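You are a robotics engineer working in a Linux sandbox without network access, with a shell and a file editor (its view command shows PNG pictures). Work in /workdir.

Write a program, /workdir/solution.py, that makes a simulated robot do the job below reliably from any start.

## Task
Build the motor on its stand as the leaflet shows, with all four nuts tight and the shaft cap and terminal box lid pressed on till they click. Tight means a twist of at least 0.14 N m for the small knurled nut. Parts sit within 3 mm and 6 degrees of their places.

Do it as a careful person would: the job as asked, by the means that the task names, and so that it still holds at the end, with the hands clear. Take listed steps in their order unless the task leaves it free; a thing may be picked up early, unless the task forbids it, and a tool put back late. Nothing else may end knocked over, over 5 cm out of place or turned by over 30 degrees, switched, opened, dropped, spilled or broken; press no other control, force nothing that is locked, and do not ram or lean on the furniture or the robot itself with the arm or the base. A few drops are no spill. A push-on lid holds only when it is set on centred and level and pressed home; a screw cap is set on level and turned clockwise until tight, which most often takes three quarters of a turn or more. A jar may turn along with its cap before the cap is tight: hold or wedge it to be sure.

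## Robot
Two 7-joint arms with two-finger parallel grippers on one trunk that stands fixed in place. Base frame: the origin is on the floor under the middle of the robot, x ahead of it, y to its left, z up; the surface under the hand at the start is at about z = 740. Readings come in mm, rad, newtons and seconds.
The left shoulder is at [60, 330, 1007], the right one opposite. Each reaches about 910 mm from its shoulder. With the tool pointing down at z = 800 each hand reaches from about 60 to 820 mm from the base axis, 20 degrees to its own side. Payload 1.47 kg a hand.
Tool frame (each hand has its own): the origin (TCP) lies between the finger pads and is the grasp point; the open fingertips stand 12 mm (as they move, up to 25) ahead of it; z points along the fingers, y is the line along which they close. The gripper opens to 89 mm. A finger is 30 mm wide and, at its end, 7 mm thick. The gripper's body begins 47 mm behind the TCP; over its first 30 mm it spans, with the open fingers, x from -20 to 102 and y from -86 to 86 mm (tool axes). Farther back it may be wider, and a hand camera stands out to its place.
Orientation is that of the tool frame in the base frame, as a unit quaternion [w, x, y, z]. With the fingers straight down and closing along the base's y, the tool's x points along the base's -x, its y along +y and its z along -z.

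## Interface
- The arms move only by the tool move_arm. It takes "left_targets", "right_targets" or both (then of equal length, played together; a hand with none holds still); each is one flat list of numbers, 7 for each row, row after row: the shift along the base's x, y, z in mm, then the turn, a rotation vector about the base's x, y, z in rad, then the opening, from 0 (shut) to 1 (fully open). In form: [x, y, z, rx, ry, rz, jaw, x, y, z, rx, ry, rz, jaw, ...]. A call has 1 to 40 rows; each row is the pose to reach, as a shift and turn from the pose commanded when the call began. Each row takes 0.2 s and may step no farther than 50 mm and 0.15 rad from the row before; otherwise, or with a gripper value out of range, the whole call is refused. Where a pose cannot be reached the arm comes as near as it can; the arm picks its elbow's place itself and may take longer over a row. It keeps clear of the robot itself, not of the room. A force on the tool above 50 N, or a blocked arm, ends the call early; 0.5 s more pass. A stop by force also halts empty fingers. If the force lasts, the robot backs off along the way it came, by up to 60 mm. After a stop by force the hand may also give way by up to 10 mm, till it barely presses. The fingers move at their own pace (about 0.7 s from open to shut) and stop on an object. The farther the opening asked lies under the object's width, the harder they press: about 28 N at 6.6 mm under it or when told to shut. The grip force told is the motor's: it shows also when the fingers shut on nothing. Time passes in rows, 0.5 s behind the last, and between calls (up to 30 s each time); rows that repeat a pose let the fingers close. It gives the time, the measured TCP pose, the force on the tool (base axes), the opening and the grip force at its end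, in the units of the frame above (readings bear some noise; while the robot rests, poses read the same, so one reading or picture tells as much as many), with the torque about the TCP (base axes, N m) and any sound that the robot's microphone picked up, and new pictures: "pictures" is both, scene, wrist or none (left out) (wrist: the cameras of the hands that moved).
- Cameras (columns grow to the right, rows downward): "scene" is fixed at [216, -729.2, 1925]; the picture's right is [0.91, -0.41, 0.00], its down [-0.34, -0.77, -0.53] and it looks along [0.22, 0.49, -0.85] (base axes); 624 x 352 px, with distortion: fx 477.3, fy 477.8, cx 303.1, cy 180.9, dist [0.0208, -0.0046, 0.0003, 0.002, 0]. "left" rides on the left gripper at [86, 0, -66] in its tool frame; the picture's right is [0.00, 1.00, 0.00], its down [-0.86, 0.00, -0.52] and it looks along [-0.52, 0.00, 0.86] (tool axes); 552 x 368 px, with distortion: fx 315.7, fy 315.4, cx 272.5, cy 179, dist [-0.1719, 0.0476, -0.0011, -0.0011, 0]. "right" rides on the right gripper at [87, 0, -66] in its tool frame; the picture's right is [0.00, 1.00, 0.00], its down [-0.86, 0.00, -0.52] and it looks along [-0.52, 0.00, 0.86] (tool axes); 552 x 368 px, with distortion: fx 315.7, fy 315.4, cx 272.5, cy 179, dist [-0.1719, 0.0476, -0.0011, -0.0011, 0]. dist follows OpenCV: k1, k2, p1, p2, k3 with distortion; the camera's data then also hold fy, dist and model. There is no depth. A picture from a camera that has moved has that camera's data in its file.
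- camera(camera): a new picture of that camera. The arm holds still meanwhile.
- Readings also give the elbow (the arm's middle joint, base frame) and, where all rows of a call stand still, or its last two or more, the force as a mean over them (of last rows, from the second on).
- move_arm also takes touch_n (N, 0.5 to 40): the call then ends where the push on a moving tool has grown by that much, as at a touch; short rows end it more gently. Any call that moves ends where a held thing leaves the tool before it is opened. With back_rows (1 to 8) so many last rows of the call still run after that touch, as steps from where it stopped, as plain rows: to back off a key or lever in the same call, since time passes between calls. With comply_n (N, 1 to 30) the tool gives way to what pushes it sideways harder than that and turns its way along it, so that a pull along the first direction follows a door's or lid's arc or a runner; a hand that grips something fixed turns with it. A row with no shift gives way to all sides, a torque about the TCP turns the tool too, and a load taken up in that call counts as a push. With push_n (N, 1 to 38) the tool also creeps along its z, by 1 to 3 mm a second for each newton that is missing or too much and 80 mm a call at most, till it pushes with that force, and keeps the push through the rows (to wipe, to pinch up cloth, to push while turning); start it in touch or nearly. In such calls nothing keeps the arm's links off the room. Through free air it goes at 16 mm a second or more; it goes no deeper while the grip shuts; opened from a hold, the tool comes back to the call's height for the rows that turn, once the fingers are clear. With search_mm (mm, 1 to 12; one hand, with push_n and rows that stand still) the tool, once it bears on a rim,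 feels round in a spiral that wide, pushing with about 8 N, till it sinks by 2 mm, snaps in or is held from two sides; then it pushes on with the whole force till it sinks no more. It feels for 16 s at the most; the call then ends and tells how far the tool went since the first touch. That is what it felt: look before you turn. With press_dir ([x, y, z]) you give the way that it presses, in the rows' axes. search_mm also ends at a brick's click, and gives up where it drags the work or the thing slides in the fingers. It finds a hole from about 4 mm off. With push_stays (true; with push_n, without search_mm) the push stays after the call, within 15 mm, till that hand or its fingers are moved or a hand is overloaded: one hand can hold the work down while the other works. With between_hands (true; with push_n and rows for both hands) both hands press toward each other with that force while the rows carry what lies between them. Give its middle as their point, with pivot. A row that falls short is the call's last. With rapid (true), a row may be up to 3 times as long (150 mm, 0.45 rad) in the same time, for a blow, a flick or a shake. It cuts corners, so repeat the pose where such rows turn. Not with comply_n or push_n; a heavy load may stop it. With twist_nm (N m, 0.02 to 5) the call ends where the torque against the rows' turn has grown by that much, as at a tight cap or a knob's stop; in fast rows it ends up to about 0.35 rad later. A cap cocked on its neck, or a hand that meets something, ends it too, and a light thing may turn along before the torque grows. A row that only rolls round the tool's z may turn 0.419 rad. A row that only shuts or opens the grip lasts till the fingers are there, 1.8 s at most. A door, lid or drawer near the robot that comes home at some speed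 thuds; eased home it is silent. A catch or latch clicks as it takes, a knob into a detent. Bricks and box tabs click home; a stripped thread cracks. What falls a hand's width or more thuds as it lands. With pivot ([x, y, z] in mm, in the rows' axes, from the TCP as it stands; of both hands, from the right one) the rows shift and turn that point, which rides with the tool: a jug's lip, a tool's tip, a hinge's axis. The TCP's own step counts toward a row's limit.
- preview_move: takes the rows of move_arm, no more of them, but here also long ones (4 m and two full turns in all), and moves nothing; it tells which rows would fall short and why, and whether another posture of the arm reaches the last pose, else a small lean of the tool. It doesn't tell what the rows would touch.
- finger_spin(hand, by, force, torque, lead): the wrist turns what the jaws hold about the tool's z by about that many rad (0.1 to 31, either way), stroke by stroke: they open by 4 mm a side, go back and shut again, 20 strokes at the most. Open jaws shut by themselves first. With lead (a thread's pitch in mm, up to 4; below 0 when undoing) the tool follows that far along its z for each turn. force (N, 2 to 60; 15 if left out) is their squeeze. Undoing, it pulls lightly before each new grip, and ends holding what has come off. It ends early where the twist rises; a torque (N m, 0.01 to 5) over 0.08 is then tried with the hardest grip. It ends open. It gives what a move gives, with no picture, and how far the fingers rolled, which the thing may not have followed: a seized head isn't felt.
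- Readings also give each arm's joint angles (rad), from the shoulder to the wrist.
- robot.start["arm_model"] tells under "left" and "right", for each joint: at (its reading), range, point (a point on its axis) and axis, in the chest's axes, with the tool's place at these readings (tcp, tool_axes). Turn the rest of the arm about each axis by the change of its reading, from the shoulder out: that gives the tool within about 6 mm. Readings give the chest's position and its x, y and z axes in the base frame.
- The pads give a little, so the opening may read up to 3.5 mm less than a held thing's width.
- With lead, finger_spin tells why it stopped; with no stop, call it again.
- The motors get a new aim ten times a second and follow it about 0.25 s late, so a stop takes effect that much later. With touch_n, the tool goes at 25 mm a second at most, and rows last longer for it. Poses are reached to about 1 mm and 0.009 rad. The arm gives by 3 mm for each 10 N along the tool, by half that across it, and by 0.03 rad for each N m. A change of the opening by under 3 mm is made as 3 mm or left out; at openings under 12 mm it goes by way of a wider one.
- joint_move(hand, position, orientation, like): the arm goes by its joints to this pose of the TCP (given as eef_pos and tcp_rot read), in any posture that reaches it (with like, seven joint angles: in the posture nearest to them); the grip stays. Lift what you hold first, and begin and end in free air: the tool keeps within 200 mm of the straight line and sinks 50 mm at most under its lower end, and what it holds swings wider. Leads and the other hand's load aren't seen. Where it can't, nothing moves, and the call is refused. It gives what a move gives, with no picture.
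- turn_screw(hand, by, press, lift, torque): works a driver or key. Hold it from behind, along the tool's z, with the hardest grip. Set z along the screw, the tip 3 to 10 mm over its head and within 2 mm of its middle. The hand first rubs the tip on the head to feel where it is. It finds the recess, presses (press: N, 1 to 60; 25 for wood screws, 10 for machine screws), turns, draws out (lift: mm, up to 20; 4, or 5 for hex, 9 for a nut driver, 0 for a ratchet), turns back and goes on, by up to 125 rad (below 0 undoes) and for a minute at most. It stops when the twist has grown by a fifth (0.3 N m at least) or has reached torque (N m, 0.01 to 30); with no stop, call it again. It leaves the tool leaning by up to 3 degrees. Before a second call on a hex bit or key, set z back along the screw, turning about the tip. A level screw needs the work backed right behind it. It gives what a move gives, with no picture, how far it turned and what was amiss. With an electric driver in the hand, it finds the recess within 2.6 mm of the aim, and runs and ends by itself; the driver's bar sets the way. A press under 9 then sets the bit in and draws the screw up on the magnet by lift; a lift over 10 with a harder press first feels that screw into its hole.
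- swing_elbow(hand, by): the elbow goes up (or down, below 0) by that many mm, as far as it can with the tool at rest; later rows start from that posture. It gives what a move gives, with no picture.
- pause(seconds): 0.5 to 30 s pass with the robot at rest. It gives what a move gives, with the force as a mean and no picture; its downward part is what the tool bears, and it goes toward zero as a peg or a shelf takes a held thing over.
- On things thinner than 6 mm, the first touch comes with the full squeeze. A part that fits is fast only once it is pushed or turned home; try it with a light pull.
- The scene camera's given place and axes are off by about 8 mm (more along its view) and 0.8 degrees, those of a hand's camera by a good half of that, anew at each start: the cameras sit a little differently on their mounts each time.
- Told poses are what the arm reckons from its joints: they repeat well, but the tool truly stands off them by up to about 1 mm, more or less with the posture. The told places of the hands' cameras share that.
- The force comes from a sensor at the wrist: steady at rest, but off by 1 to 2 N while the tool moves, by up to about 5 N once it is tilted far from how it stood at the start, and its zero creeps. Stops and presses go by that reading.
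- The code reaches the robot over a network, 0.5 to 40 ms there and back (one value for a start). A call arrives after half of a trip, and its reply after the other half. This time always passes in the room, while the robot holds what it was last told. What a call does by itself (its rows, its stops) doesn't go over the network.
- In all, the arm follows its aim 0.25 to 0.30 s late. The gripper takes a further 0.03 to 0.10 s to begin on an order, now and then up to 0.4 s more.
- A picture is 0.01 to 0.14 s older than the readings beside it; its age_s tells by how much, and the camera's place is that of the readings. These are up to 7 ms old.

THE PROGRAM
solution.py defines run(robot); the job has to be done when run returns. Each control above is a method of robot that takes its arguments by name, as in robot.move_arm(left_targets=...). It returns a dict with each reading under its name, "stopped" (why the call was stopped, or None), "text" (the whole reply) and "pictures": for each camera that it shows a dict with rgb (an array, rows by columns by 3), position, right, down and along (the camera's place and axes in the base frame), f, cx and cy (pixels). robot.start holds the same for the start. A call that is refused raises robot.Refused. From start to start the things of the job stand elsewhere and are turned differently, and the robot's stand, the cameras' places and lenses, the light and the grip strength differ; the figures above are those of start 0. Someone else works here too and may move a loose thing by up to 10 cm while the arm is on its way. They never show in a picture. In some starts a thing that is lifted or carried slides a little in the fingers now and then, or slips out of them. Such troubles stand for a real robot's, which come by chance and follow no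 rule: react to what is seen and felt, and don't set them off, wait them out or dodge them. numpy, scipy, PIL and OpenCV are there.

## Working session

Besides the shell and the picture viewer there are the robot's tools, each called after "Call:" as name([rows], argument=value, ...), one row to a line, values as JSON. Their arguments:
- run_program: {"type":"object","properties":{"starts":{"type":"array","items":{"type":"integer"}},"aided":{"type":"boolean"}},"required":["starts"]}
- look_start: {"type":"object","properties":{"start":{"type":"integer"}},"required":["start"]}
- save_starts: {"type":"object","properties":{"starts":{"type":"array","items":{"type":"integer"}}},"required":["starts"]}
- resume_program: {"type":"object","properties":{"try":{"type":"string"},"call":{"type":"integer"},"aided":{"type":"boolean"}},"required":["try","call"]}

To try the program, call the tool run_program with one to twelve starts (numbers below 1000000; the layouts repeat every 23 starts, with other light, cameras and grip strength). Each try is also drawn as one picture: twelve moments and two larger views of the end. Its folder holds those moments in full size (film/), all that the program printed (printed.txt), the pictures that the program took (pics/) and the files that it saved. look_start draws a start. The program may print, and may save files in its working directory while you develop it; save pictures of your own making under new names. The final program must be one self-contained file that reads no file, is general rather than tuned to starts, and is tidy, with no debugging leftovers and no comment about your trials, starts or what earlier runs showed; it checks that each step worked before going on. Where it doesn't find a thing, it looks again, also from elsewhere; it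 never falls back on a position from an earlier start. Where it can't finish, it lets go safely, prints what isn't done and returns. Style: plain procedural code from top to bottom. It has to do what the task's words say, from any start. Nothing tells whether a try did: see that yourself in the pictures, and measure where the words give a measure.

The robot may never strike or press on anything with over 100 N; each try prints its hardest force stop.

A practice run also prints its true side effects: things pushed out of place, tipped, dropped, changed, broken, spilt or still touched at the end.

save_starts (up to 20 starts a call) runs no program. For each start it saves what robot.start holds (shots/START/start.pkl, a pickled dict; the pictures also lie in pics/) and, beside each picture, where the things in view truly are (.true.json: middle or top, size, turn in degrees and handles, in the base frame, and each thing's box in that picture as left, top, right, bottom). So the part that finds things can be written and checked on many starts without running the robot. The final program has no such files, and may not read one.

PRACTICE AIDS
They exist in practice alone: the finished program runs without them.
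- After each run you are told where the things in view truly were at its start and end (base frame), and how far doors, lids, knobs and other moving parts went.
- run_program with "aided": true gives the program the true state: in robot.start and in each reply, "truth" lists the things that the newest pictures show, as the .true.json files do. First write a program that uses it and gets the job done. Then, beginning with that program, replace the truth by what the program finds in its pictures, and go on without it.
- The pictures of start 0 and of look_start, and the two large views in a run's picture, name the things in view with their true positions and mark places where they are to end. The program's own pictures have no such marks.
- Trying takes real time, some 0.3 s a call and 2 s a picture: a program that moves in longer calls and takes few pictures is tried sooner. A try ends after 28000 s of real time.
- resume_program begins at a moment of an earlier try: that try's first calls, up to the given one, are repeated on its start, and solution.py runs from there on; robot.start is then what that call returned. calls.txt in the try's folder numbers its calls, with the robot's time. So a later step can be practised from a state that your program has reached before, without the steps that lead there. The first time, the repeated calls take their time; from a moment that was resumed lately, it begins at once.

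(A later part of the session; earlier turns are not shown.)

```bash
cd /workdir/src; cat 00_head.py 10_geometry.py 20_models.py
```

```text
"""Builds the fan motor on its stand in the order of the leaflet.

The hand cameras find the parts and are calibrated on the stand. Each part is measured
where it lies, again in the fingers, set in by touch, and checked before the next one.
Lengths are in mm and angles in degrees; a part's frame has its origin under its middle.
"""
from collections import namedtuple
from contextlib import suppress
from functools import lru_cache

import cv2
import numpy as np
from scipy import ndimage
from scipy.spatial.transform import Rotation

# ---------------------------------------------------------------- geometry

def unit(v):
    return v / (np.linalg.norm(v, axis=-1, keepdims=True) + 1e-12)


def turn(vector):
    return Rotation.from_rotvec(vector).as_matrix()


def turn_vector(R):
    return Rotation.from_matrix(R).as_rotvec()


def rz(degrees):
    return turn([0, 0, np.radians(degrees)])


def heading(v):
    return np.degrees(np.arctan2(v[1], v[0]))


def wrap(angle, period=360.0):
    return (angle + period / 2) % period - period / 2


def apart(a, b):
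    """How far two places lie apart in plan."""
    return np.linalg.norm(np.subtract(a, b)[..., :2], axis=-1)


def grid(*ranges):
    """All combinations of the given values, one per row."""
    return np.stack(np.meshgrid(*ranges, indexing="ij"), -1).reshape(-1, len(ranges)).astype(float)


def resample(rows, along, count):
    """So many rows, evenly spaced by the measure along."""
    return np.transpose([np.interp(np.linspace(0, along[-1], count), along, column) for column in np.transpose(rows)])


def lean_of(R):
    """Angle between a frame's z and the vertical, in degrees."""
    return np.degrees(np.arccos(np.clip(R[2, 2], -1, 1)))


def tool_axes(yaw, pitch):
    """Fingers down at pitch 0; a positive pitch swings them away from the camera's side."""
    return rz(yaw) @ turn([0, -np.radians(pitch), 0]) @ np.diag([-1.0, 1.0, -1.0])


def compose(a, b):
    """A pose is (place, axes). This is b, given in the frame a."""
    return a[0] + a[1] @ b[0], a[1] @ b[1]


def invert(a):
    return -a[1].T @ a[0], a[1].T


def upright(x, y, z, yaw=0.0):
    return np.array([x, y, z], float), rz(yaw)


def tube(inner, outer, low, high, edges="tbis", x=0.0, y=0.0):
    """Solid of a model. Edges that show: t top, b bottom, i inner top, j inner bottom, s sides."""
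    return "tube", edges, (x, y, inner, outer, low, high)


def box(x0, x1, y0, y1, low, high, edges="tbs"):
    return "box", edges, (x0, x1, y0, y1, low, high)


def outline(model, eye):
    """Points and tangents along a model's edges, as seen from eye (model frame)."""
    points, tangents = [np.zeros((0, 3))], [np.zeros((0, 3))]

    def circle(x, y, r, z):
        a = np.linspace(0, 2 * np.pi, int(np.clip(4.5 * r, 20, 120)), endpoint=False)
        points.append(np.c_[x + r * np.cos(a), y + r * np.sin(a), z + 0 * a])
        tangents.append(np.c_[-np.sin(a), np.cos(a), 0 * a])

    def line(a, b):
        a, b = np.array(a), np.array(b)
        length = np.linalg.norm(b - a)
        end = min(2 / length, 0.33)
        t = np.linspace(end, 1 - end, int(np.clip(length / 1.6, 2, 70)))[:, None]
        points.append(a + (b - a) * t)
        tangents.append((b - a) / length + 0 * t)

    for kind, edges, size in model:
        if kind == "tube":
            x, y, inner, outer, low, high = size
            for letter, r, z in (("t", outer, high), ("b", outer, low), ("i", inner, high), ("j", inner, low)):
                if letter in edges and r > 0:
                    circle(x, y, r, z)
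            if "s" in edges:
                toward = np.arctan2(eye[1] - y, eye[0] - x)
                side = np.arccos(min(1, outer / (np.hypot(eye[0] - x, eye[1] - y) + 1e-6)))
                for a in (toward - side, toward + side):
                    at = x + outer * np.cos(a), y + outer * np.sin(a)
                    line((*at, low), (*at, high))
        else:
            x0, x1, y0, y1, low, high = size
            corners = (x0, y0), (x1, y0), (x1, y1), (x0, y1)
            for a, b in zip(corners, corners[1:] + corners[:1]):
                for letter, one, two in (("t", (*a, high), (*b, high)), ("b", (*a, low), (*b, low)),
                                         ("s", (*a, low), (*a, high))):
                    if letter in edges:
                        line(one, two)
    return np.vstack(points), np.vstack(tangents)


def hidden(model, pose, points, eye, slack=0.15):
    """Which points a model at this pose hides from the eye (base frame)."""
    start = (points - pose[0]) @ pose[1]
    way = (eye - pose[0]) @ pose[1] - start
    way[abs(way) < 1e-9] = 1e-9
    hit = np.zeros(len(points), bool)
    for kind, _, size in model:
        if kind == "tube":
            x, y, inner, outer, low, high = size
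            a, b = (low - 0.01 - start[:, 2]) / way[:, 2], (high - slack - start[:, 2]) / way[:, 2]
            enter, leave = np.maximum(np.minimum(a, b), 0), np.minimum(np.maximum(a, b), 1)
            q, d = start[:, :2] - (x, y), way[:, :2]
            nearest = np.clip(-(q * d).sum(1) / (d * d).sum(1), enter, np.maximum(leave, enter))
            r = [np.linalg.norm(q + d * t[:, None], axis=1) for t in (nearest, enter, leave)]
            hit |= (leave > enter) & (r[0] < outer - slack) & ((np.maximum(r[1], r[2]) > inner + slack) | (inner == 0))
        else:
            a, b = (np.add(size[0::2], slack) - start) / way, (np.subtract(size[1::2], slack) - start) / way
            hit |= np.maximum(np.minimum(a, b).max(1), 0) < np.minimum(np.maximum(a, b).min(1), 1)
    return hit


# ---------------------------------------------------------------- the things of the job

TABLE = 740.0
STUDS = [(32.1, 32.1), (-32.1, -32.1), (32.1, -32.1), (-32.1, 32.1)]
CUP_X, BOX_X = -69.25, 78.3

MODEL = {
    "stand": [box(-100, 100, -65, 65, 0, 11, "t"), box(-94.3, 104.2, -46.1, 46.1, 40.4, 48, "tb"),
              tube(15.15, 20, 48, 58, "ti"), tube(36.5, 41.05, 48, 64.1, "ti"),
              tube(15.25, 18.35, 48, 71.4, x=CUP_X), box(56, 100.6, -22.3, 22.3, 48, 76.2),
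              box(57.8, 98.8, -20.5, 20.5, 76.1, 76.2, "t")]
             + [tube(0, 8, 48, 64.1, "t", x, y) for x, y in STUDS]
             + [tube(0, 2.7, 64.1, 117, "s", x, y) for x, y in STUDS],
    "washer": [tube(9.5, 14.4, 0, 2, "ti")],
    "washer rest": [box(-30, 30, -24, 24, -18, -10, "t"), box(-6.8, 6.8, -20, 20, -10, 0, "t")],
    "bearing": [tube(4.95, 15, 0, 8.9, "ti"), tube(7.7, 12.6, 8.89, 8.9, "ti")],
    "stator": [tube(22.5, 41.2, 12.3, 32.2, "tbs"), tube(23.8, 34.9, 32.2, 40, "ti"), tube(25, 33.5, 40, 43, ""),
               tube(25, 34, 0, 12.3, "")] + [tube(3.5, 9.05, 12.3, 32.2, "tbis", x, y) for x, y in STUDS],
    "rotor": [tube(0, 5, 0, 39.8, ""), tube(0, 20.3, 39.8, 64.7, "tbs"), tube(0, 18.9, 64.7, 67.7, "t"),
              tube(0, 7, 67.7, 80, "ts"), tube(0, 4.8, 80, 113, "s"), tube(0, 4, 113, 145, "s"),
              tube(0, 2.8, 145, 146, "t")],
    "rotor holder": [tube(0, 56, -9, 41, "")],
    "spacer": [tube(5.55, 8.4, 0, 8, "tis")],
    "shield": [tube(0, 40.9, 0, 25, "tbs"), tube(5.5, 19.25, 25, 35.3)]
              + [tube(3.45, 9, 0, 24.8, "tbis", x, y) for x, y in STUDS],
    "nut": [tube(3, 10.3, 10.3, 21), tube(3, 5.35, 0, 10.3, "")],
    "seal": [tube(5, 10.35, 0, 8)],
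    "fan": [tube(0, 39.5, 0, 3, "t"), tube(4, 10.9, 3, 24.2, "tis")],
    "cap": [tube(4, 9, 0, 13.3, "tbs"), tube(0, 7.4, 13.3, 15, "t")],
    "lid": [box(-22.6, 22.6, -22.6, 22.6, 6, 15.5), box(-20, 20, -20, 20, 0, 6, "")],
    "capacitor": [tube(0, 15.1, 0, 55.2, "tbs"), tube(0, 15.1, 36.2, 46, "tb"), tube(0, 7, 55.2, 63, "")],
}

# What a part lies on at first, if not on the table, and how high its foot is there.
SUPPORT = {"washer": ("washer rest", 18.0), "rotor": ("rotor holder", 9.0)}
SQUARE = ("stator", "shield", "lid")

# radius, height: its size. width, tips: the fingers' gap on it and their tips' height over its foot.
# squeeze: how far the fingers close under that gap. pitch: the most that the hand may slant when setting it in.
# tilts: the other ways in which it can come to rest. waist: where on its axis it is gripped then.
Part = namedtuple("Part", "radius height width tips squeeze pitch tilts waist", defaults=((), 0.0))
PARTS = {
    "stator": Part(50, 43, 82.0, 15.0, 15, 0),
    "shield": Part(50, 35, 38.5, 27.0, 15, 0),
    "rotor": Part(45, 146, 8.0, 115.0, 15, 60, (90,), 121.0),
    "fan": Part(40, 24, 21.8, 17.0, 15, 0),
    "washer": Part(30, 2, 28.8, -3.0, 15, 10),
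    "lid": Part(28, 16, 45.2, 7.5, 15, 10),
    "bearing": Part(15, 9, 30.0, 4.0, 15, 0),
    "capacitor": Part(15, 63, 30.2, 42.0, 15, 10, (90,), 32.0),
    "nut": Part(10, 21, 20.6, 12.0, 15, 0, (90, 180), 15.6),
    "cap": Part(9, 15, 18.0, 3.0, 15, 0, (90, 180), 7.0),
    "seal": Part(10, 8, 20.7, 1.5, 4, 0, (90,), 4.0),
    "spacer": Part(8, 8, 16.8, 1.2, 15, 0, (90,), 4.0),
}

# The leaflet's steps. x, y, seat: where the part's foot ends, in the stand's frame. hover: the foot's
# height for lining up. caught: its height once it is surely in. push: in N. yaws: of the hand against the stand.
Step = namedtuple("Step", "kind x y seat hover caught push yaws")
QUARTERS, ANY = range(0, 360, 90), range(0, 360, 15)
STEPS = [
    Step("washer", 0, 0, 48, 71, 65, 4, QUARTERS),
    Step("bearing", 0, 0, 50, 70, 57.2, 5, QUARTERS),
    Step("stator", 0, 0, 52, 126, 58, 8, (0, 180)),
    Step("rotor", 0, 0, 17, 103, 45, 5, ANY),
    Step("spacer", 0, 0, 97, 174, 106, 5, ANY),
    Step("bearing", 0, 0, 105, 174, 113, 6, ANY),
    Step("shield", 0, 0, 84, 172, 92, 10, QUARTERS),
    *[Step("nut", x, y, 107.5, 127, 116.3, 4, ()) for x, y in STUDS],
    Step("seal", 0, 0, 119.3, 174, 126, 8, ANY),
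    Step("fan", 0, 0, 130, 174, 145, 10, ANY),
    Step("cap", 0, 0, 154.5, 174, 161, 8, ANY),
    Step("lid", BOX_X, 0, 70, 88, 74.5, 8, (180,)),
    Step("capacitor", CUP_X, 0, 48, 83, 62, 8, (-15, 0, 15)),
]
FASTENED = ("nut", "cap", "lid")
```

```bash
cd /workdir/src; cat 30_motion.py 40_vision.py
```

```text
# ---------------------------------------------------------------- moving the hands

FULL_GAP = 88.8
REACH = 636.0
OVERHEAD = 215.0
STROKE = 296.0
SIDE = {"left": 1, "right": -1}
PARKED = {name: (400.0, 420.0 * side, 1060.0) for name, side in SIDE.items()}
CAMERA_PLACE = np.array([86.45, 0.0, -66.3])
CAMERA_AXES = Rotation.from_matrix([[0, -0.856, -0.517], [1, 0, 0], [0, -0.517, 0.856]]).as_matrix()

state = {}
hands = {}


class Trouble(Exception):
    """A step didn't work out."""


def tip_reach(gap):
    """How far the fingertips stand ahead of the TCP: they swing on 55 mm links."""
    return np.sqrt(55.0 ** 2 - (gap / 2 - 9.0) ** 2) - 30.0


def shoulder(name):
    return np.array([60.0, 330.0 * SIDE[name], 1007.0])


def bearing(name, place):
    return heading(place - shoulder(name))


def wrist_yaw(name, place, yaw):
    """The same heading, counted so that the arm's last joint stays in its range."""
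    middle = bearing(name, place) + 184 * SIDE[name]
    return middle + wrap(yaw - middle)


def stretch(name, place, yaw, pitch):
    """How far from the shoulder this pose puts the wrist."""
    along = tool_axes(yaw, pitch)[:, 2]
    way = place - 247 * along - shoulder(name)
    return np.linalg.norm(way - 76 * unit(way - (way @ along) * along))


def strain(name, place, yaw, pitch):
    """0 for a pose that the arm takes with ease; grows as it is too far, too far across, or too much turned."""
    turned = abs(yaw - bearing(name, place) - 184 * SIDE[name])
    return (max(0, stretch(name, place, yaw, pitch) - REACH) + max(0, -SIDE[name] * place[1] - 240)
            + max(0, turned - 162) / 3)


def within_reach(name, place, yaw, pitch):
    """The place, drawn in toward the shoulder as far as the arm's reach asks."""
    inward = unit((shoulder(name) - place) * (1, 1, 0))
    for _ in range(3):
        place = place + inward * max(0, stretch(name, place, yaw, pitch) - REACH - 4)
    return place


def read(reply):
    """Takes over a reply's readings. The told aim is kept unless the hand has left it."""
    state["fast"] |= "snap" in reply["text"] or "click" in reply["text"]
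    for name, hand in hands.items():
        if name + "_eef_pos" not in reply:
            continue
        w, x, y, z = reply[name + "_tcp_rot"]
        hand["R"] = Rotation.from_quat([x, y, z, w]).as_matrix()
        hand["told"] = np.array(reply[name + "_eef_pos"], float)
        hand["p"] = hand["told"] + hand["offset"]
        hand["gap"] = reply[name + "_finger_gap"]
        hand["force"] = np.array(reply[name + "_force"], float)
        hand["joints"] = np.array(reply[name + "_joint angles"], float)
        if np.linalg.norm(turn_vector(hand["R"] @ hand["aim"].T)) > 0.014:
            hand["aim"] = hand["R"]
            rough = bearing(name, hand["p"]) + SIDE[name] * (180 + np.degrees(hand["joints"][6]))
            hand["yaw"] = rough + wrap(heading(-hand["R"][:, 0]) - rough)
            hand["pitch"] = np.degrees(np.arcsin(-hand["R"][2, 0]))
    return reply


def call(control, **arguments):
    return read(getattr(state["robot"], control)(**arguments))


def move(name, way=(), gap=None, step=40.0, rest=0, **options):
    """Moves through the poses (place, yaw, pitch) of way; rest rows stand still at the end."""
    hand = hands[name]
    if gap is not None:
        hand["jaw"] = float(np.clip(gap / FULL_GAP, 0, 1))
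    poses, last = [], np.r_[hand["p"], hand["yaw"], hand["pitch"]]
    for place, yaw, pitch in way:
        goal = np.r_[hand["p"] + np.round(place - hand["p"]), yaw, pitch]
        count = max(np.linalg.norm((goal - last)[:3]) / step, np.linalg.norm((goal - last)[3:]) / 7.5, 1)
        poses += list(np.linspace(last, goal, int(np.ceil(count)) + 1)[1:])
        last = goal
    poses += [last] * (rest if way else max(rest, 1))
    origin = hand["p"]
    while poses:
        count = min(40, sum(abs(pose[3] - hand["yaw"]) + abs(pose[4] - hand["pitch"]) < 170 for pose in poses[:40]))
        batch, poses = poses[:count], poses[count:]
        rows = [np.r_[pose[:3] - origin, turn_vector(tool_axes(*pose[3:]) @ hand["aim"].T) * bool(way), hand["jaw"]]
                for pose in batch]
        origin = batch[-1][:3]
        if way:
            hand.update(yaw=batch[-1][3], pitch=batch[-1][4], aim=tool_axes(*batch[-1][3:]))
        reply = call("move_arm", **{name + "_targets": np.concatenate(rows).tolist()}, **options)
        if reply["stopped"] or np.linalg.norm(hand["p"] - origin) > 25:
            break
    return reply


def shift(name, by, **options):
    hand = hands[name]
    return move(name, [(hand["p"] + by, hand["yaw"], hand["pitch"])], **options)


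def roll(name, angle, before=None, after=None, **options):
    """Turns the hand about its own axis, with the fingers set to a gap before and after."""
    hand = hands[name]
    rows = []
    if before is not None:
        hand["jaw"] = before / FULL_GAP
        rows.append([0.0] * 6 + [hand["jaw"]])
    for part in np.linspace(0, angle, int(np.ceil(abs(angle) / 23.5)) + 1)[1:]:
        rows.append([0.0] * 3 + turn_vector(rz(part)).tolist() + [hand["jaw"]])
    if after is not None:
        hand["jaw"] = after / FULL_GAP
        rows.append(rows[-1][:6] + [hand["jaw"]])
    hand.update(yaw=hand["yaw"] + angle, aim=rz(angle) @ hand["aim"])
    return call("move_arm", **{name + "_targets": sum(rows, [])}, **options)


def held_pose(name):
    hand = hands[name]
    return compose((hand["p"], hand["R"]), hand["held"])


def check_hold(name, reply):
    """Notices a part that has left the fingers."""
    hand = hands[name]
    if hand["held"] and ("left the" in (reply["stopped"] or "") or reply[name + "_gripper_force"] < 1.5
                         or hand["gap"] < PARTS[hand["kind"]].width - 5):
        release(name)
        raise Trouble("the %s slipped out of the fingers" % hand["kind"])


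def release(name):
    """Notes where the held part has left the hand."""
    state["released"] = name, held_pose(name)[0]
    hands[name]["held"] = None


def route(name, place, yaw, pitch, pace):
    """Poses on the way to a pose, over all that stands between: high for an empty hand, low for a full one."""
    hand = hands[name]
    start = np.array([hand["yaw"] - bearing(name, hand["p"]), hand["pitch"]])
    swing = (yaw - bearing(name, place), pitch) - start
    if apart(hand["p"], place) < 16 and np.linalg.norm(swing) < 12:
        return []
    places, risk = carrying_way(name, place) if hand["held"] else (np.linspace(hand["p"], place, 200), np.ones(200))
    turned = np.r_[0, np.cumsum(risk[1:] ** -2)] / np.sum(risk[1:] ** -2)
    rows = np.maximum(apart(places[1:], places[:-1]) / pace, np.diff(turned) * np.linalg.norm(swing) / 6.5)
    rows = np.r_[0, np.cumsum(rows)]
    poses = resample(np.c_[places, start + turned[:, None] * swing], rows, int(rows[-1]) + 2)
    poses[:, 3] += [bearing(name, pose[:3]) for pose in poses]
    if hand["held"]:
        heights = ndimage.maximum_filter1d(carrying_heights(name, poses), 3)
        poses[:, 2] = np.minimum(np.maximum.accumulate(heights), np.maximum.accumulate(heights[::-1])[::-1])
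    else:
        poses[:, 2] = np.maximum(poses[:, 2], TABLE + OVERHEAD)
    return [(within_reach(name, pose[:3], *pose[3:]), *pose[3:]) for pose in poses]


def travel(name, place, yaw, pitch, gap=None, within=8.0):
    pace = 25.0 if hands[name]["held"] else 44.0
    reply = move(name, route(name, place, yaw, pitch, pace) + [(place, yaw, pitch)], gap, step=pace + 3, rest=1)
    check_hold(name, reply)
    if np.linalg.norm(hands[name]["p"] - place) + abs(hands[name]["yaw"] - yaw) > within:
        raise Trouble("the %s hand didn't get to where it was sent" % name)


def settle(name, place, yaw, pitch):
    """Corrects the hand's pose until it is as near as the arm's steps allow, or something is in the way."""
    hand = hands[name]
    force = hand["force"]
    for _ in range(4):
        check_hold(name, move(name, [(place, yaw, pitch)], step=20, rest=1))
        if abs(place - hand["p"])[:2].max() < 0.55 or np.linalg.norm(hand["force"] - force) > 5:
            break


def rise(name, by):
    hand = hands[name]
    place = within_reach(name, hand["p"] + (0, 0, by), hand["yaw"], hand["pitch"])
    check_hold(name, move(name, [(place, hand["yaw"], hand["pitch"])], step=15, rest=1))


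def unwind(name):
    """Brings an arm, with its hand high up, to its side and back to its easy posture."""
    x, y, z, w = Rotation.from_matrix(tool_axes(50.0 * SIDE[name], 0)).as_quat()
    try:
        call("joint_move", hand=name, position=list(PARKED[name]), orientation=[w, x, y, z],
             like=[0.25, -0.3, 0, 2.1, 0, 1.3, -2.5])
    except state["robot"].Refused:
        pass


def park(name):
    hand, place = hands[name], np.array(PARKED[name])
    if np.linalg.norm(hand["p"] - place) > 15:
        turned = np.clip(hand["yaw"] - bearing(name, hand["p"]), -320, 320)
        travel(name, place, bearing(name, place) + turned, 0, within=np.inf)


def make_room(name):
    """Parks the other hand, and unwinds an arm whose joints have crept toward their ends."""
    for other, hand in hands.items():
        wound = abs(hand["joints"][[0, 2, 4]]).max() > 1.9 and not hand["held"]
        if other != name or wound:
            park(other)
        if wound:
            unwind(other)


# ---------------------------------------------------------------- pictures and model fitting

def make_view(picture, name):
    """A picture with its camera; a hand camera's view also holds the pose of the tool."""
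    axes = Rotation.from_matrix(np.transpose([picture[key] for key in ("right", "down", "along")])).as_matrix()
    view = dict(name=name, told=(np.array(picture["position"], float), axes), rgb=picture["rgb"],
                image=cv2.GaussianBlur(picture["rgb"].astype(np.float32), (0, 0), 0.6),
                lens=np.array([picture["f"], picture.get("fy", picture["f"]), picture["cx"], picture["cy"]]),
                dist=np.array(picture.get("dist", np.zeros(5)), float))
    if name in hands:
        hand = hands[name]
        view.update(tool=compose(view["told"], invert((CAMERA_PLACE, CAMERA_AXES))), gap=hand["gap"])
        hand["offset"] = view["tool"][0] - hand["told"]
        hand["p"] = view["tool"][0]
    return view


def snap(name):
    return make_view(state["robot"].camera(camera=name)["pictures"][name], name)


def camera_of(view):
    if view["name"] not in hands:
        return view["told"]
    return compose(view["told"], hands[view["name"]]["mount"])


def project(view, points):
    """Pixels of points; those out of sight get far-off pixels."""
    place, axes = camera_of(view)
    c = (points - place) @ axes
    depth = np.maximum(c[..., 2], 1e-3)
    x, y = c[..., 0] / depth, c[..., 1] / depth
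    r = np.minimum(x * x + y * y, 2.0)
    k1, k2, p1, p2, k3 = view["dist"]
    g = 1 + r * (k1 + r * (k2 + r * k3))
    xy = np.stack([x * g + 2 * p1 * x * y + p2 * (r + 2 * x * x), y * g + p1 * (r + 2 * y * y) + 2 * p2 * x * y], -1)
    return np.clip(xy * view["lens"][:2] + view["lens"][2:], -3000, 3000)


def in_picture(view, pixels, border=3):
    height, width = view["rgb"].shape[:2]
    return ((pixels >= border) & (pixels < (width - border - 1, height - border - 1))).all(-1)


def sample(image, pixels):
    grid = pixels.reshape(len(pixels), -1, 2).astype(np.float32)
    found = cv2.remap(image, grid, None, cv2.INTER_LINEAR, borderMode=cv2.BORDER_REPLICATE)
    return found.reshape(pixels.shape[:-1] + image.shape[2:])


def finger_model(gap, margin=0.0):
    tip, inner = tip_reach(gap), gap / 2 - margin
    solids = []
    for width, low, high in ((7, -70, tip), (15, -70, tip - 17), (32, -70, tip - 38)):
        for a, b in ((inner, inner + width + 2 * margin), (-inner - width - 2 * margin, -inner)):
            solids.append(box(-16 - margin, 16 + margin, a, b, low, high + margin, ""))
    return solids


def edges_in(view, model, pose, others=()):
    """The model's edge points that the view shows, with their pixels and picture normals."""
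    eye = camera_of(view)[0]
    points, tangents = outline(model, (eye - pose[0]) @ pose[1])
    points, tangents = points @ pose[1].T + pose[0], tangents @ pose[1].T
    pixels = project(view, points)
    shown = in_picture(view, pixels) & ~hidden(model, pose, points, eye)
    for other, other_pose in others:
        shown &= ~hidden(other, other_pose, points, eye)
    if "tool" in view:
        shown &= ~hidden(finger_model(view["gap"], 1.2), view["tool"], points, eye)
    along = unit(project(view, points[shown] + 0.1 * tangents[shown]) - pixels[shown])
    return points[shown], pixels[shown], along[:, ::-1] * (1, -1)


def search(view, model, pose, moves, frame=np.eye(3), pivot=0.0, others=(), blur=1.0):
    """Tries shifts and turns (mm, degrees, in frame) of a model; gives the pose that meets most edges."""
    points, _, normals = edges_in(view, model, pose, others)
    if len(points) < 12:
        return pose
    every = len(points) // 300 + 1
    centre, normals = pose[0] + pivot * pose[1][:, 2], normals[::every]
    shifts, turns = moves[:, :3] @ frame.T, turn(np.radians(moves[:, 3:]) @ frame.T)
    slopes = np.gradient(cv2.GaussianBlur(view["image"], (0, 0), blur), axis=(1, 0))
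    scores = []
    for some in np.array_split(np.arange(len(moves)), len(moves) // 500 + 1):
        moved = (points[::every] - centre) @ turns[some].transpose(0, 2, 1) + (centre + shifts[some])[:, None]
        pixels = project(view, moved)
        change = np.linalg.norm(sum(sample(slopes[k], pixels) * normals[:, k, None] for k in (0, 1)), axis=2)
        scores.append((change / (change + 4)).mean(1))
    best = np.concatenate(scores).argmax()
    return centre + shifts[best] + turns[best] @ (pose[0] - centre), turns[best] @ pose[1]


def edge_profiles(view, pixels, normals, reach):
    """Colour change along each normal, in half pixels from -reach to reach."""
    steps = np.arange(-reach - 0.5, reach + 0.51, 0.5)
    line = pixels[:, None] + normals[:, None] * steps[:, None]
    side = 0.8 * (normals[:, ::-1] * (1, -1))[:, None]
    colours = (sample(view["image"], line + side) + sample(view["image"], line - side)) / 2
    return steps[1:-1], np.linalg.norm(colours[:, 2:] - colours[:, :-2], axis=2)


def match_edges(view, points, pixels, normals, reach):
    """For each edge point: how far off the picture's edge lies, its weight, and pixels per mm."""
    steps, change = edge_profiles(view, pixels, normals, reach + 0.5)
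    peak = (change[:, 1:-1] >= change[:, :-2]) & (change[:, 1:-1] > change[:, 2:])
    merit = np.sqrt(change[:, 1:-1]) * peak * np.exp(-(steps[1:-1] / reach) ** 2)
    best, row = merit.argmax(1) + 1, np.arange(len(points))
    a, b, c = change[row, best - 1], change[row, best], change[row, best + 1]
    off = steps[best] + np.clip(0.25 * (a - c) / np.minimum(a - 2 * b + c, -1e-6), -0.25, 0.25)
    weight = np.clip((b - 2.5) / 10, 0, 1) * (merit.max(1) > 0)
    slope = np.stack([((project(view, points + 0.1 * e) - pixels) * normals).sum(1) * 10 for e in np.eye(3)], 1)
    return off, weight, slope


def robust_step(jacobian, off, weight, reach, drift):
    """Least squares with outliers weighted down; each unknown has a prior of 1 about -drift."""
    step = np.zeros(jacobian.shape[1])
    for _ in range(8):
        w = weight / (1 + ((off - jacobian @ step) / (reach / 4)) ** 2)
        step = np.linalg.solve(jacobian.T @ (jacobian * w[:, None]) + 2 * np.eye(len(step)),
                               jacobian.T @ (w * off) - 2 * drift)
    return step


def fit(views, model, pose, spread, others=(), frame=np.eye(3), pivot=0.0, reaches=(4, 3, 2, 2, 1.5)):
    """Moves a model onto the edges in the views. spread: how far it may be off, in mm along and
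    degrees about the axes of frame. Gives the pose and the share of its edges that were found."""
    spread = np.r_[spread[:3], np.radians(spread[3:])]
    drift, share = np.zeros(6), 0.0
    for reach in reaches:
        centre = pose[0] + pivot * pose[1][:, 2]
        rows = []
        for view in views:
            points, pixels, normals = edges_in(view, model, pose, others)
            if len(points):
                off, weight, slope = match_edges(view, points, pixels, normals, reach)
                rows.append(np.c_[slope @ frame, np.cross(points - centre, slope) @ frame, off, weight])
        if sum(map(len, rows)) < 12:
            return pose, 0.0
        rows = np.vstack(rows)
        step = robust_step(rows[:, :6] * spread, rows[:, 6], rows[:, 7], reach, drift)
        drift += step
        share = np.mean(rows[:, 7] * (abs(rows[:, 6] - rows[:, :6] @ (step * spread)) < 0.8))
        R = turn(frame @ (step * spread)[3:])
        pose = centre + R @ (pose[0] - centre) + frame @ (step * spread)[:3], R @ pose[1]
    return pose, share


def calibrate(name, views, stand, stand_spread):
    """Fits how a hand's camera sits on its mount, and the stand's pose with it."""
    hand = hands[name]
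    spread = np.r_[5, 5, 5, np.radians([0.6, 0.6, 0.6]), stand_spread, stand_spread, 0.05, np.radians(stand_spread / 2)]
    drift = np.r_[hand["mount"][0], turn_vector(hand["mount"][1]), 0, 0, 0, 0] / spread
    for reach in (20, 12, 6, 4, 3, 3, 2, 2, 1.5):
        rows = []
        for view in views:
            eye, axes = camera_of(view)
            points, pixels, normals = edges_in(view, MODEL["stand"], stand)
            if len(points) < 12:
                continue
            off, weight, slope = match_edges(view, points, pixels, normals, min(reach, 4))
            if reach > 4:
                steps, few = np.linspace(-reach, reach, 13), np.linspace(-reach, reach, 3)
                moves = grid(steps, steps, 0.6 * few, [0], [0], few / 7)
                seen = compose(search(view, MODEL["stand"], stand, moves, axes, 55, blur=reach / 8), invert(stand))
                off = ((project(view, points @ seen[1].T + seen[0]) - pixels) * normals).sum(1)
                weight = np.ones(len(off))
            rows.append(np.c_[-slope @ view["told"][1], -np.cross(points - eye, slope) @ axes, slope,
                              np.cross(points - stand[0], slope)[:, 2], off, weight])
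        rows = np.vstack(rows)
        step = robust_step(rows[:, :10] * spread, rows[:, 10], rows[:, 11], reach, drift)
        drift += step
        step *= spread
        hand["mount"] = hand["mount"][0] + step[:3], hand["mount"][1] @ turn(step[3:6])
        stand = stand[0] + step[6:9], turn([0, 0, step[9]]) @ stand[1]
    return stand, np.mean(rows[:, 11] * (abs(rows[:, 10]) < 0.8))
```

```bash
cd /workdir/src; cat 50_finding.py 60_survey.py
```

```text
# ---------------------------------------------------------------- finding things by their colours

# Ranges of log red/green, log blue/green and log green, each less that of the table.
COLOURS = {
    "table": ((-0.14, 0.12), (-0.11, 0.11), (-9, 9)),
    "blue": ((-0.5, 0.12), (0.17, 0.7), (-9, 9)),
    "red": ((0.58, 9), (-0.25, 0.14), (-9, 9)),
    "brass": ((0.2, 0.58), (-9, -0.27), (-9, 9)),
    "wood": ((0.36, 0.6), (-0.42, -0.15), (-9, 9)),
    "dark": ((0.14, 0.38), (-0.06, 0.18), (-9, 0.2)),
    "white": ((0.17, 0.36), (-0.08, 0.1), (0.15, 9)),
    "grey": ((0.16, 0.36), (-0.06, 0.16), (-9, 9)),
    "steel": ((0.0, 0.38), (-0.04, 0.34), (-9, 0.2)),
    "shade": ((-9, 9), (-9, 9), (-9, -0.25)),
}
METALS = ("brass", "grey", "steel")

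# How a part shows from above: rings (colour, height over its foot, radii), and the radius outside which the table shows.
LOOKS = {
    "stator": ([("red", 42, 26, 33), ("no red", 42, 0, 18)], 54),
    "shield": ([("blue", 25, 10, 38)], 54),
    "rotor": ([("grey", 67, 9, 19), ("wood", 41, 30, 38)], 58),
    "fan": ([("white", 6, 0, 36)], 41),
    "washer": ([("steel", 2, 10.5, 13.5), ("wood", -8, 17, 23)], 40),
    "lid": ([("dark", 15.5, 0, 20)], 33),
    "bearing": ([("red", 9, 8.5, 12), ("no red", 9, 0, 4.5)], 16),
    "capacitor": ([("white", 55, 0, 13), ("blue", 41, 14, 17)], 17),
    "nut": ([("brass", 21, 4.5, 9)], 12),
    "cap": ([("red", 15, 0, 7)], 11),
    "seal": ([("dark", 8, 6, 9.5)], 12),
    "spacer": ([("brass", 8, 6, 8), ("shade", 8, 0, 3)], 10),
}


def colour_map(view, colour):
    """How well each pixel has this colour, from 0 to 1."""
    if colour.startswith("no "):
        return 1 - colour_map(view, colour[3:])
    if colour not in view:
        red, green, blue = cv2.split(np.log(cv2.GaussianBlur(view["image"], (0, 0), 0.6) + 12))
        tones = np.dstack([red - green, blue - green, green])
        hand = hands[view["name"]]
        if "table tone" not in hand:
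            hand["table tone"] = np.median(tones[(red - green < -0.15) & (blue - green < 0.15)], axis=0)
        low, high = np.transpose(COLOURS[colour]) + hand["table tone"]
        inside = np.minimum(tones - low, high - tones) / (0.06, 0.06, 0.2)
        glare = (view["image"][..., :2].min(2) > 235) & (colour in METALS)
        view[colour] = np.clip(0.5 + inside.min(2), 0.8 * glare, 1).astype(np.float32)
    return view[colour]


def clear_of_fingers(view):
    """1 for the pixels in which no finger shows."""
    mask = np.ones(view["rgb"].shape[:2], np.float32)
    for _, _, size in finger_model(view["gap"], 3.0):
        corners = grid(size[0:2], size[2:4], (-35, size[5])) @ view["tool"][1].T + view["tool"][0]
        cv2.fillConvexPoly(mask, cv2.convexHull(project(view, corners).astype(np.int32)), 0)
    return mask


def seen_at(view, image, points):
    """An image's values at points in the room, and whether the view shows each point."""
    pixels = project(view, points)
    return sample(image, pixels), in_picture(view, pixels) * sample(clear_of_fingers(view), pixels)


def plan_points(centre, half_sizes, step):
    """A level grid of points about centre, as rows by columns by 3."""
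    x, y = (np.arange(-half, half + 0.1, step) for half in half_sizes)
    return (grid(x, y, [0]) + (centre[0], centre[1], TABLE)).reshape(len(x), len(y), 3)


def plan_of(views, colour, points):
    """How well the points have this colour, as a mean over the views; steep and near ones count more."""
    total, weights = 0.0, 1e-9
    for view in views:
        value, shown = seen_at(view, colour_map(view, colour), points)
        ray = camera_of(view)[0] - points
        weight = shown * 1e4 * ray[..., 2] ** 4 / np.sum(ray * ray, axis=-1) ** 3
        total, weights = total + weight * value, weights + weight
    return total / weights


def seen_free(views, points, margin=1):
    """How surely points lie in free air: some view shows the bare table behind them."""
    free = 0.0
    for view in views:
        table = cv2.erode(colour_map(view, "table"), np.ones((2 * margin + 1,) * 2, np.uint8))
        value, shown = seen_at(view, table, points)
        free = np.maximum(free, value * shown)
    return free


def mean_under(plan, mask):
    return cv2.filter2D(plan.astype(np.float32), -1, mask.astype(np.float32) / mask.sum())


def radii(size, step):
    """A square of cells, each with its distance from the middle."""
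    return apart(plan_points((0, 0), [step * np.ceil(size / step)] * 2, step), 0)


def peaks_of(score, points, least, cells):
    """(score, point) for each best place within so many cells, the best first."""
    peaks = (score > least) & (score == ndimage.maximum_filter(score, int(cells)))
    return sorted(zip(score[peaks], points[peaks]), key=lambda peak: -peak[0])


def find_stand(views):
    """The stand's rough pose and how well it shows: a blue plate with a dark box and cup on it."""
    points = plan_points((570, 0), (380, 380), 4.0)
    blue = plan_of(views, "blue", points + (0, 0, 55))
    around = plan_points((0, 0), (132, 132), 4.0)
    best = 0.0, None
    for yaw in range(0, 360, 4):
        x, y, _ = np.moveaxis(around @ rz(yaw), -1, 0)
        plate, rim = (abs(x - 5) < 99) & (abs(y) < 46), (abs(x - 5) < 115) & (abs(y) < 62)
        dark = (abs(x - BOX_X) < 23) & (abs(y) < 23) | (np.hypot(x - CUP_X, y) < 18)
        score = mean_under(blue, plate & ~dark) - mean_under(blue, rim & ~plate) / 2 - mean_under(blue, dark) / 3
        if score.max() > best[0]:
            best = score.max(), upright(*points.reshape(-1, 3)[score.argmax()], yaw)
    return best


def spots_of(views, kind, points, free):
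    """The places among a level grid of points at which the views show such a part: (score, foot), best first.
    free tells at which of the points the bare table shows."""
    rings, clear = LOOKS[kind]
    step = points[0, 1, 1] - points[0, 0, 1]
    radius = radii(clear + 6, step)
    feet = points + (0, 0, SUPPORT.get(kind, (None, 0))[1])
    _, height, inner, outer = rings[0]
    score = mean_under(1 - seen_free(views, feet + (0, 0, height / 2)), (radius >= inner) & (radius <= outer))
    score *= mean_under(free, (radius > clear + 1) & (radius < clear + 6))
    for colour, height, inner, outer in rings:
        score *= mean_under(plan_of(views, colour, feet + (0, 0, height)), (radius >= inner) & (radius <= outer))
    return peaks_of(score, feet, 0.05, 2 * clear / step)


def tilt_of(pose):
    """0 for a part on its foot, 90 on its side, 180 on its head."""
    return 90 * round(lean_of(pose[1]) / 90)


def middle_of(kind, pose):
    return pose[0] + pose[1][:, 2] * PARTS[kind].height / 2


def half_height(kind, tilt):
    return max(size[3] for _, _, size in MODEL[kind]) if tilt == 90 else PARTS[kind].height / 2


def spot_under(kind, pose):
    """The point of the surface under a part's middle."""
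    return middle_of(kind, pose) - (0, 0, half_height(kind, tilt_of(pose)))


def resting(kind, spot, tilt, yaw):
    """The pose of a part that rests on spot; on its side, its top points along yaw."""
    axes = rz(yaw) @ turn([0, np.radians(tilt), 0])
    return spot + (0, 0, half_height(kind, tilt)) - axes[:, 2] * PARTS[kind].height / 2, axes


def on_support(kind, pose):
    return kind in SUPPORT and abs(pose[0][2] - TABLE - SUPPORT[kind][1]) < 0.5


def with_all_edges(model):
    return [(shape, "tbijs", size) for shape, _, size in model]


def loose_model(kind, pose):
    """A loose part's model, with its support if it is on one."""
    if on_support(kind, pose):
        return MODEL[kind] + MODEL[SUPPORT[kind][0]]
    return with_all_edges(MODEL[kind]) if tilt_of(pose) else MODEL[kind]


def colour_share(view, kind, pose):
    """How well the view has the colour of a part's top at this pose, from 0 to 1."""
    colour, height, inner, outer = LOOKS[kind][0][0]
    angles = np.linspace(0, 2 * np.pi, 48)
    ring = np.c_[np.cos(angles), np.sin(angles), 0 * angles] * (0.3 * inner + 0.7 * outer)
    ring[:, 2] = height - 3 * bool(tilt_of(pose))
    value, shown = seen_at(view, colour_map(view, colour), ring @ pose[1].T + pose[0])
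    return (value * shown).sum() / max(shown.sum(), 10)


def slide_to_fit(view, model, pose, within, turns, pivot):
    """Fits a model that may be shifted on its level by up to within mm, and if it turns, by 15 degrees."""
    scale = view["lens"][0] / np.linalg.norm(camera_of(view)[0] - pose[0])
    for size, angle in ((within, 15), (within / 5, 3)):
        steps, yaws = np.linspace(-size, size, 15), np.linspace(-angle, angle, 7) if turns else [0]
        moves = grid(steps, steps, [0], [0], [0], yaws)
        pose = search(view, model, pose, moves, pivot=pivot, blur=max(0.7, scale * size / 14))
    return fit([view], model, pose, (2, 2, 0, 0, 0, 2 * turns), pivot=pivot, reaches=(3, 2, 1.5))


def locate(view, kind, pose, within, any_yaw=False):
    """Fits a loose part up to within mm from pose. Gives its pose and how well it fits, from 0 to 1."""
    on_rest = kind == "washer" and on_support(kind, pose)
    period = 90 if kind in SQUARE else 180 if on_rest else 0
    turns, pivot = bool(period) or tilt_of(pose) == 90, PARTS[kind].height / 2
    results = []
    for yaw in range(0, period if period and any_yaw else 1, 30):
        found, share = slide_to_fit(view, loose_model(kind, pose), (pose[0], rz(yaw) @ pose[1]), within, turns, pivot)
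        if on_rest:
            found = slide_to_fit(view, MODEL[kind], found, 7, False, pivot)[0]
        results.append((found, share * (0.3 + 0.7 * colour_share(view, kind, found))))
    return max(results, key=lambda result: result[1])


def identify(view, kind, spot, within, expected=None):
    """Fits a part near spot in each way that it can rest; the expected pose has a head start."""
    poses = [resting(kind, spot, tilt, yaw) for tilt in (0, *PARTS[kind].tilts)
             for yaw in range(0, 360 if tilt == 90 else 1, 30)]
    best = max((locate(view, kind, pose, within, True) for pose in poses), key=lambda result: result[1])
    if expected:
        usual = locate(view, kind, expected, within)
        if usual[1] > best[1] - 0.06:
            return usual
    return best


def best_views(views, kind, foot):
    """The views that show most of a part at this place, and from nearest, first."""
    points = grid(*[(-PARTS[kind].radius - 8, 0, PARTS[kind].radius + 8)] * 2, [PARTS[kind].height / 2]) + foot

    def merit(view):
        ray = camera_of(view)[0] - foot
        return seen_at(view, view["image"], points)[1].mean() ** 3 * ray[2] / (ray @ ray)

    return sorted(views, key=merit, reverse=True)


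# ---------------------------------------------------------------- looking over the table

CELL = 4.0
WHOLE_TABLE = (540, 0), (360, 580)

# Places beside the stand to look at: ahead and to the hand's side of it, the hand's turn against the arm, its pitch.
SURVEYS = [[(-60, 220, 150, -15), (120, 230, 30, -10), (0, 380, 30, -20)],
           [(-180, 60, 200, -25), (-110, 320, 110, -20), (40, 400, 70, -15), (160, 60, 50, -10), (100, 220, 25, -5)]]


def look_at(name, target, distance, turned, pitch):
    """A view of target from about this distance, turn against the arm and pitch, as far as the arm allows."""
    options = []
    for a, b in grid(range(20, 341, 10), range(-30, 26, 5)):
        yaw = bearing(name, target) + SIDE[name] * a
        place = target - tool_axes(yaw, b) @ (CAMERA_PLACE + CAMERA_AXES[:, 2] * distance)
        cost = abs(a - turned) + 3 * abs(b - pitch) + 60 * strain(name, place, yaw, b)
        options.append((cost + 20 * max(0, TABLE + OVERHEAD - 10 - place[2]), tuple(place), yaw, b))
    _, place, yaw, pitch = min(options)
    gap = None if hands[name]["held"] else FULL_GAP
    make_room(name)
    travel(name, within_reach(name, np.array(place), yaw, pitch), yaw, pitch, gap, np.inf)
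    return snap(name)


def meet_stand(name):
    """Finds the stand, if it isn't known yet, and calibrates this hand's camera on it. Gives the views taken."""
    far = []
    for x, y, least in ((570, 40, 0.58), (690, -60, 0.5), (470, -60, 0.3), (660, 120, 0.3)):
        hands[name]["mount"] = upright(0, 0, 0)
        far.append(look_at(name, np.array([x, y * SIDE[name], TABLE]), 450, 30, -12))
        score, stand = (1.0, state["stand"]) if "stand" in state else find_stand(far)
        if score < least:
            continue
        views = far + [look_at(name, stand[0] + (0, 0, 55), 240, turned, pitch)
                       for turned, pitch in ((30, -10), (100, 0), (180, 0), (260, 0))]
        for half_turn in (0, 180):
            hands[name]["mount"] = upright(0, 0, 0)
            found, share = calibrate(name, views, (stand[0], rz(half_turn) @ stand[1]), 2 if "stand" in state else 10)
            if share > 0.5:
                state["stand"] = found
                return views
        state.pop("stand", None)
    raise Trouble("the stand wasn't found")


def placed_at(step, z=None):
    return compose(state["stand"], upright(step.x, step.y, step.seat if z is None else z))


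def motor():
    """Models and poses of the parts that are built in so far."""
    return [(MODEL[step.kind], placed_at(step)) for step in STEPS[:state["done"]]]


def built_things():
    return motor() + [(MODEL["stand"], state["stand"])]


def loose_things(but=None):
    """Models and poses of the loose parts and the empty supports, but for one part with its own support."""
    things = [(loose_model(part["kind"], part["pose"]), part["pose"]) for part in state["parts"] if part is not but]
    return things + [thing for thing in state["supports"] if not but or np.linalg.norm(thing[1][0] - but["pose"][0]) > 8]


def cells_at(plan, points):
    """The values of a plan of the table under these points."""
    index = np.clip(np.rint((points - state["cells"][0, 0])[..., :2] / CELL).astype(int), 0, np.subtract(plan.shape, 1))
    return plan[index[..., 0], index[..., 1]]


def heights_of(things, margin):
    """For each cell of the table's plan, how high these things reach there."""
    cells = state["cells"].reshape(-1, 3)
    heights = np.zeros(len(cells))
    for model, pose in things:
        near = np.flatnonzero(apart(cells, pose[0]) < 150 + margin)
        for solid in model:
            covered = near[hidden([solid], pose, cells[near] - (0, 0, 30), pose[0] + (0, 0, 1e6), -margin)]
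            top = (outline(with_all_edges([solid]), (1e3, 0, 0))[0] @ pose[1][2]).max() + pose[0][2]
            heights[covered] = np.maximum(heights[covered], top - TABLE)
    return heights.reshape(state["cells"].shape[:2])


def pockets(radius):
    """The cells about the stand's cup and terminal box, from which nothing can be taken out."""
    return np.any([apart(state["cells"], placed_at(step)[0]) < radius for step in STEPS[-2:]], axis=0)


def map_table(views):
    """Maps how high all else on the table may reach: up to where some view shows the bare table behind.
    Above a hand's width, only the leaflet is left, and that leans back."""
    cells = state["cells"] = plan_points((560, 0), (440, 640), CELL)
    heights, solid = np.zeros(cells.shape[:2]), np.ones(cells.shape[:2], bool)
    for z in range(0, 280, 20):
        solid &= seen_free(views, cells + (0, 0, z), 0) < 0.4
        heights[solid] = z + 20
    heights[ndimage.binary_fill_holes(heights_of(loose_things() + built_things(), 14) > 0)] = 0
    heights = ndimage.grey_opening(heights, 3)
    bare = ndimage.binary_opening(heights == 0, iterations=2)
    table = cv2.fillConvexPoly(np.zeros(bare.shape, np.uint8), cv2.convexHull(cv2.findNonZero(bare.astype(np.uint8))), 1)
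    heights = np.minimum(heights, 90 + 2.5 * CELL * ndimage.distance_transform_edt(heights > 0))
    state.update(bare=bare, others=heights * ndimage.binary_erosion(table, iterations=3))


def is_clear(kind, foot):
    """Whether such a part would fit in here between the things that are known."""
    if (abs((foot - state["stand"][0]) @ state["stand"][1])[:2] < (106, 71)).all():
        return False
    return all(apart(foot, part["pose"][0]) > 0.8 * (PARTS[kind].radius + PARTS[part["kind"]].radius)
               for part in state["parts"])


def note_part(kind, pose):
    state["parts"].append(dict(kind=kind, pose=pose, missed=[]))


def forget_part(part):
    state["parts"] = [other for other in state["parts"] if other is not part]


def missing(kind):
    return sum(step.kind == kind for step in STEPS[state["done"]:]) - sum(part["kind"] == kind for part in state["parts"])


def add_parts(views, centre, half_sizes):
    """Adds to the known parts those that are missing and stand upright in the views."""
    points = plan_points(centre, half_sizes, 2.0)
    free = seen_free(views, points, 0)
    for kind in filter(missing, LOOKS):
        found = []
        for score, foot in [spot for spot in spots_of(views, kind, points, free) if is_clear(kind, spot[1])][:missing(kind) + 2]:
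            fits = [locate(view, kind, upright(*foot), 14, True) for view in best_views(views, kind, foot)[:3]]
            pose, quality = max(fits, key=lambda result: result[1])
            found.append((score * quality, quality, pose))
        for merit, quality, pose in sorted(found, key=lambda result: -result[0]):
            if missing(kind) and quality > 0.36 and merit > (0.08 if kind == "capacitor" else 0.18) and is_clear(kind, pose[0]):
                note_part(kind, pose)


def look_around(name, plan):
    return [look_at(name, state["stand"][0] + (x, y * SIDE[name], 0), 400, turned, pitch) for x, y, turned, pitch in plan]


def take_stock(views):
    add_parts(views, *WHOLE_TABLE)
    map_table(views)


def survey():
    """Finds the stand and the parts; where one is missing, looks again from elsewhere."""
    views = []
    for name in hands:
        views += meet_stand(name) + look_around(name, SURVEYS[0])
    take_stock(views)
    if any(map(missing, PARTS)):
        take_stock(views + [view for name in hands for view in look_around(name, SURVEYS[1])])


def stray_spots(views, kind, centre, half_sizes):
    """Spots, on the table or on what stands there, with a part's colour that no known part explains."""
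    points = plan_points(centre, half_sizes, 2.0)
    floor = ndimage.median_filter(heights_of(built_things() + state["supports"], 0), 3)
    points[..., 2] += cells_at(floor, points)
    size = min(half_height(kind, 90), PARTS[kind].radius)
    colour = plan_of(views, LOOKS[kind][0][0][0], points + (0, 0, min(size * 1.3, PARTS[kind].height)))
    radius = radii(2 * size, 2.0)
    score = mean_under(colour, radius <= size) - mean_under(colour, (radius > 1.4 * size) & (radius < 2 * size))
    score *= np.where(points[..., 2] > TABLE, 0.6, 1.0) * ~cells_at(pockets(36), points)
    score *= np.where(cells_at(state["bare"], points), 1.0, 0.4) / (1 + apart(points, (*centre[:2], 0)) / 600)
    known = [(loose_model(part["kind"], part["pose"]), part["pose"]) for part in state["parts"]]
    known += [thing for thing in motor() if thing[0] is MODEL[kind]]
    score[cells_at(heights_of(known, 4), points) > 0] = 0
    if LOOKS[kind][0][0][0] == "brass":
        score[cells_at(heights_of(state["supports"], 20), points) > 0] = 0
    return [spot for _, spot in peaks_of(score, points, 0.08, 2 * size)]


def has_moved(views, part):
    """Whether views show a part's place, and none of them the part."""
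    top = part["pose"][0] + part["pose"][1][:, 2] * LOOKS[part["kind"]][0][0][1]
    views = [view for view in views if seen_at(view, view["image"], top[None])[1][0] > 0.9]
    return bool(views) and all(colour_share(view, part["kind"], part["pose"]) < 0.6 for view in views)


def is_new(kind, pose):
    """Whether a find is neither a known part, loose or built in, nor a corner of a wooden support."""
    middle = middle_of(kind, pose)
    known = [middle_of(part["kind"], part["pose"]) for part in state["parts"]]
    known += [middle_of(step.kind, placed_at(step)) for step in STEPS[:state["done"]] if step.kind == kind]
    if LOOKS[kind][0][0][0] == "brass" and cells_at(heights_of(state["supports"], 4), middle) > 0:
        return False
    return all(np.linalg.norm(middle - other) > 12 for other in known)


def review(views, kind, centre, half_sizes):
    """Finds anew the parts that have moved, and looks closely at whatever may be a fallen part of this kind."""
    moved = [part for part in state["parts"] if apart(part["pose"][0], (*centre[:2], 0)) < 150 and has_moved(views, part)]
    for part in moved:
        forget_part(part)
    add_parts(views, centre, half_sizes)
    finds = []
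    for spot in stray_spots(views, kind, centre, half_sizes)[:4 * (missing(kind) > 0)]:
        name = min(hands, key=lambda name: apart(spot, shoulder(name)))
        pose, quality = identify(look_at(name, spot, 240, 40, -5), kind, spot, 14 + 40 * (kind == "rotor"))
        finds.append((pose, quality * is_new(kind, pose)))
        if finds[-1][1] > 0.6:
            break
    pose, quality = max(finds, key=lambda find: find[1], default=(None, 0))
    if quality > 0.4:
        note_part(kind, pose)
    for part in moved:
        if missing(part["kind"]):
            state["parts"].append(part)


def look_near(kind, place):
    name, target = min(hands, key=lambda name: apart(place, shoulder(name))), np.r_[place[:2], TABLE]
    views = [look_at(name, target, 380, turned, pitch) for turned, pitch in ((40, -15), (170, -10))]
    review(views, kind, target, (190, 190))


def look_everywhere(kind):
    review([view for name in hands for plan in SURVEYS for view in look_around(name, plan)], kind, *WHOLE_TABLE)
```

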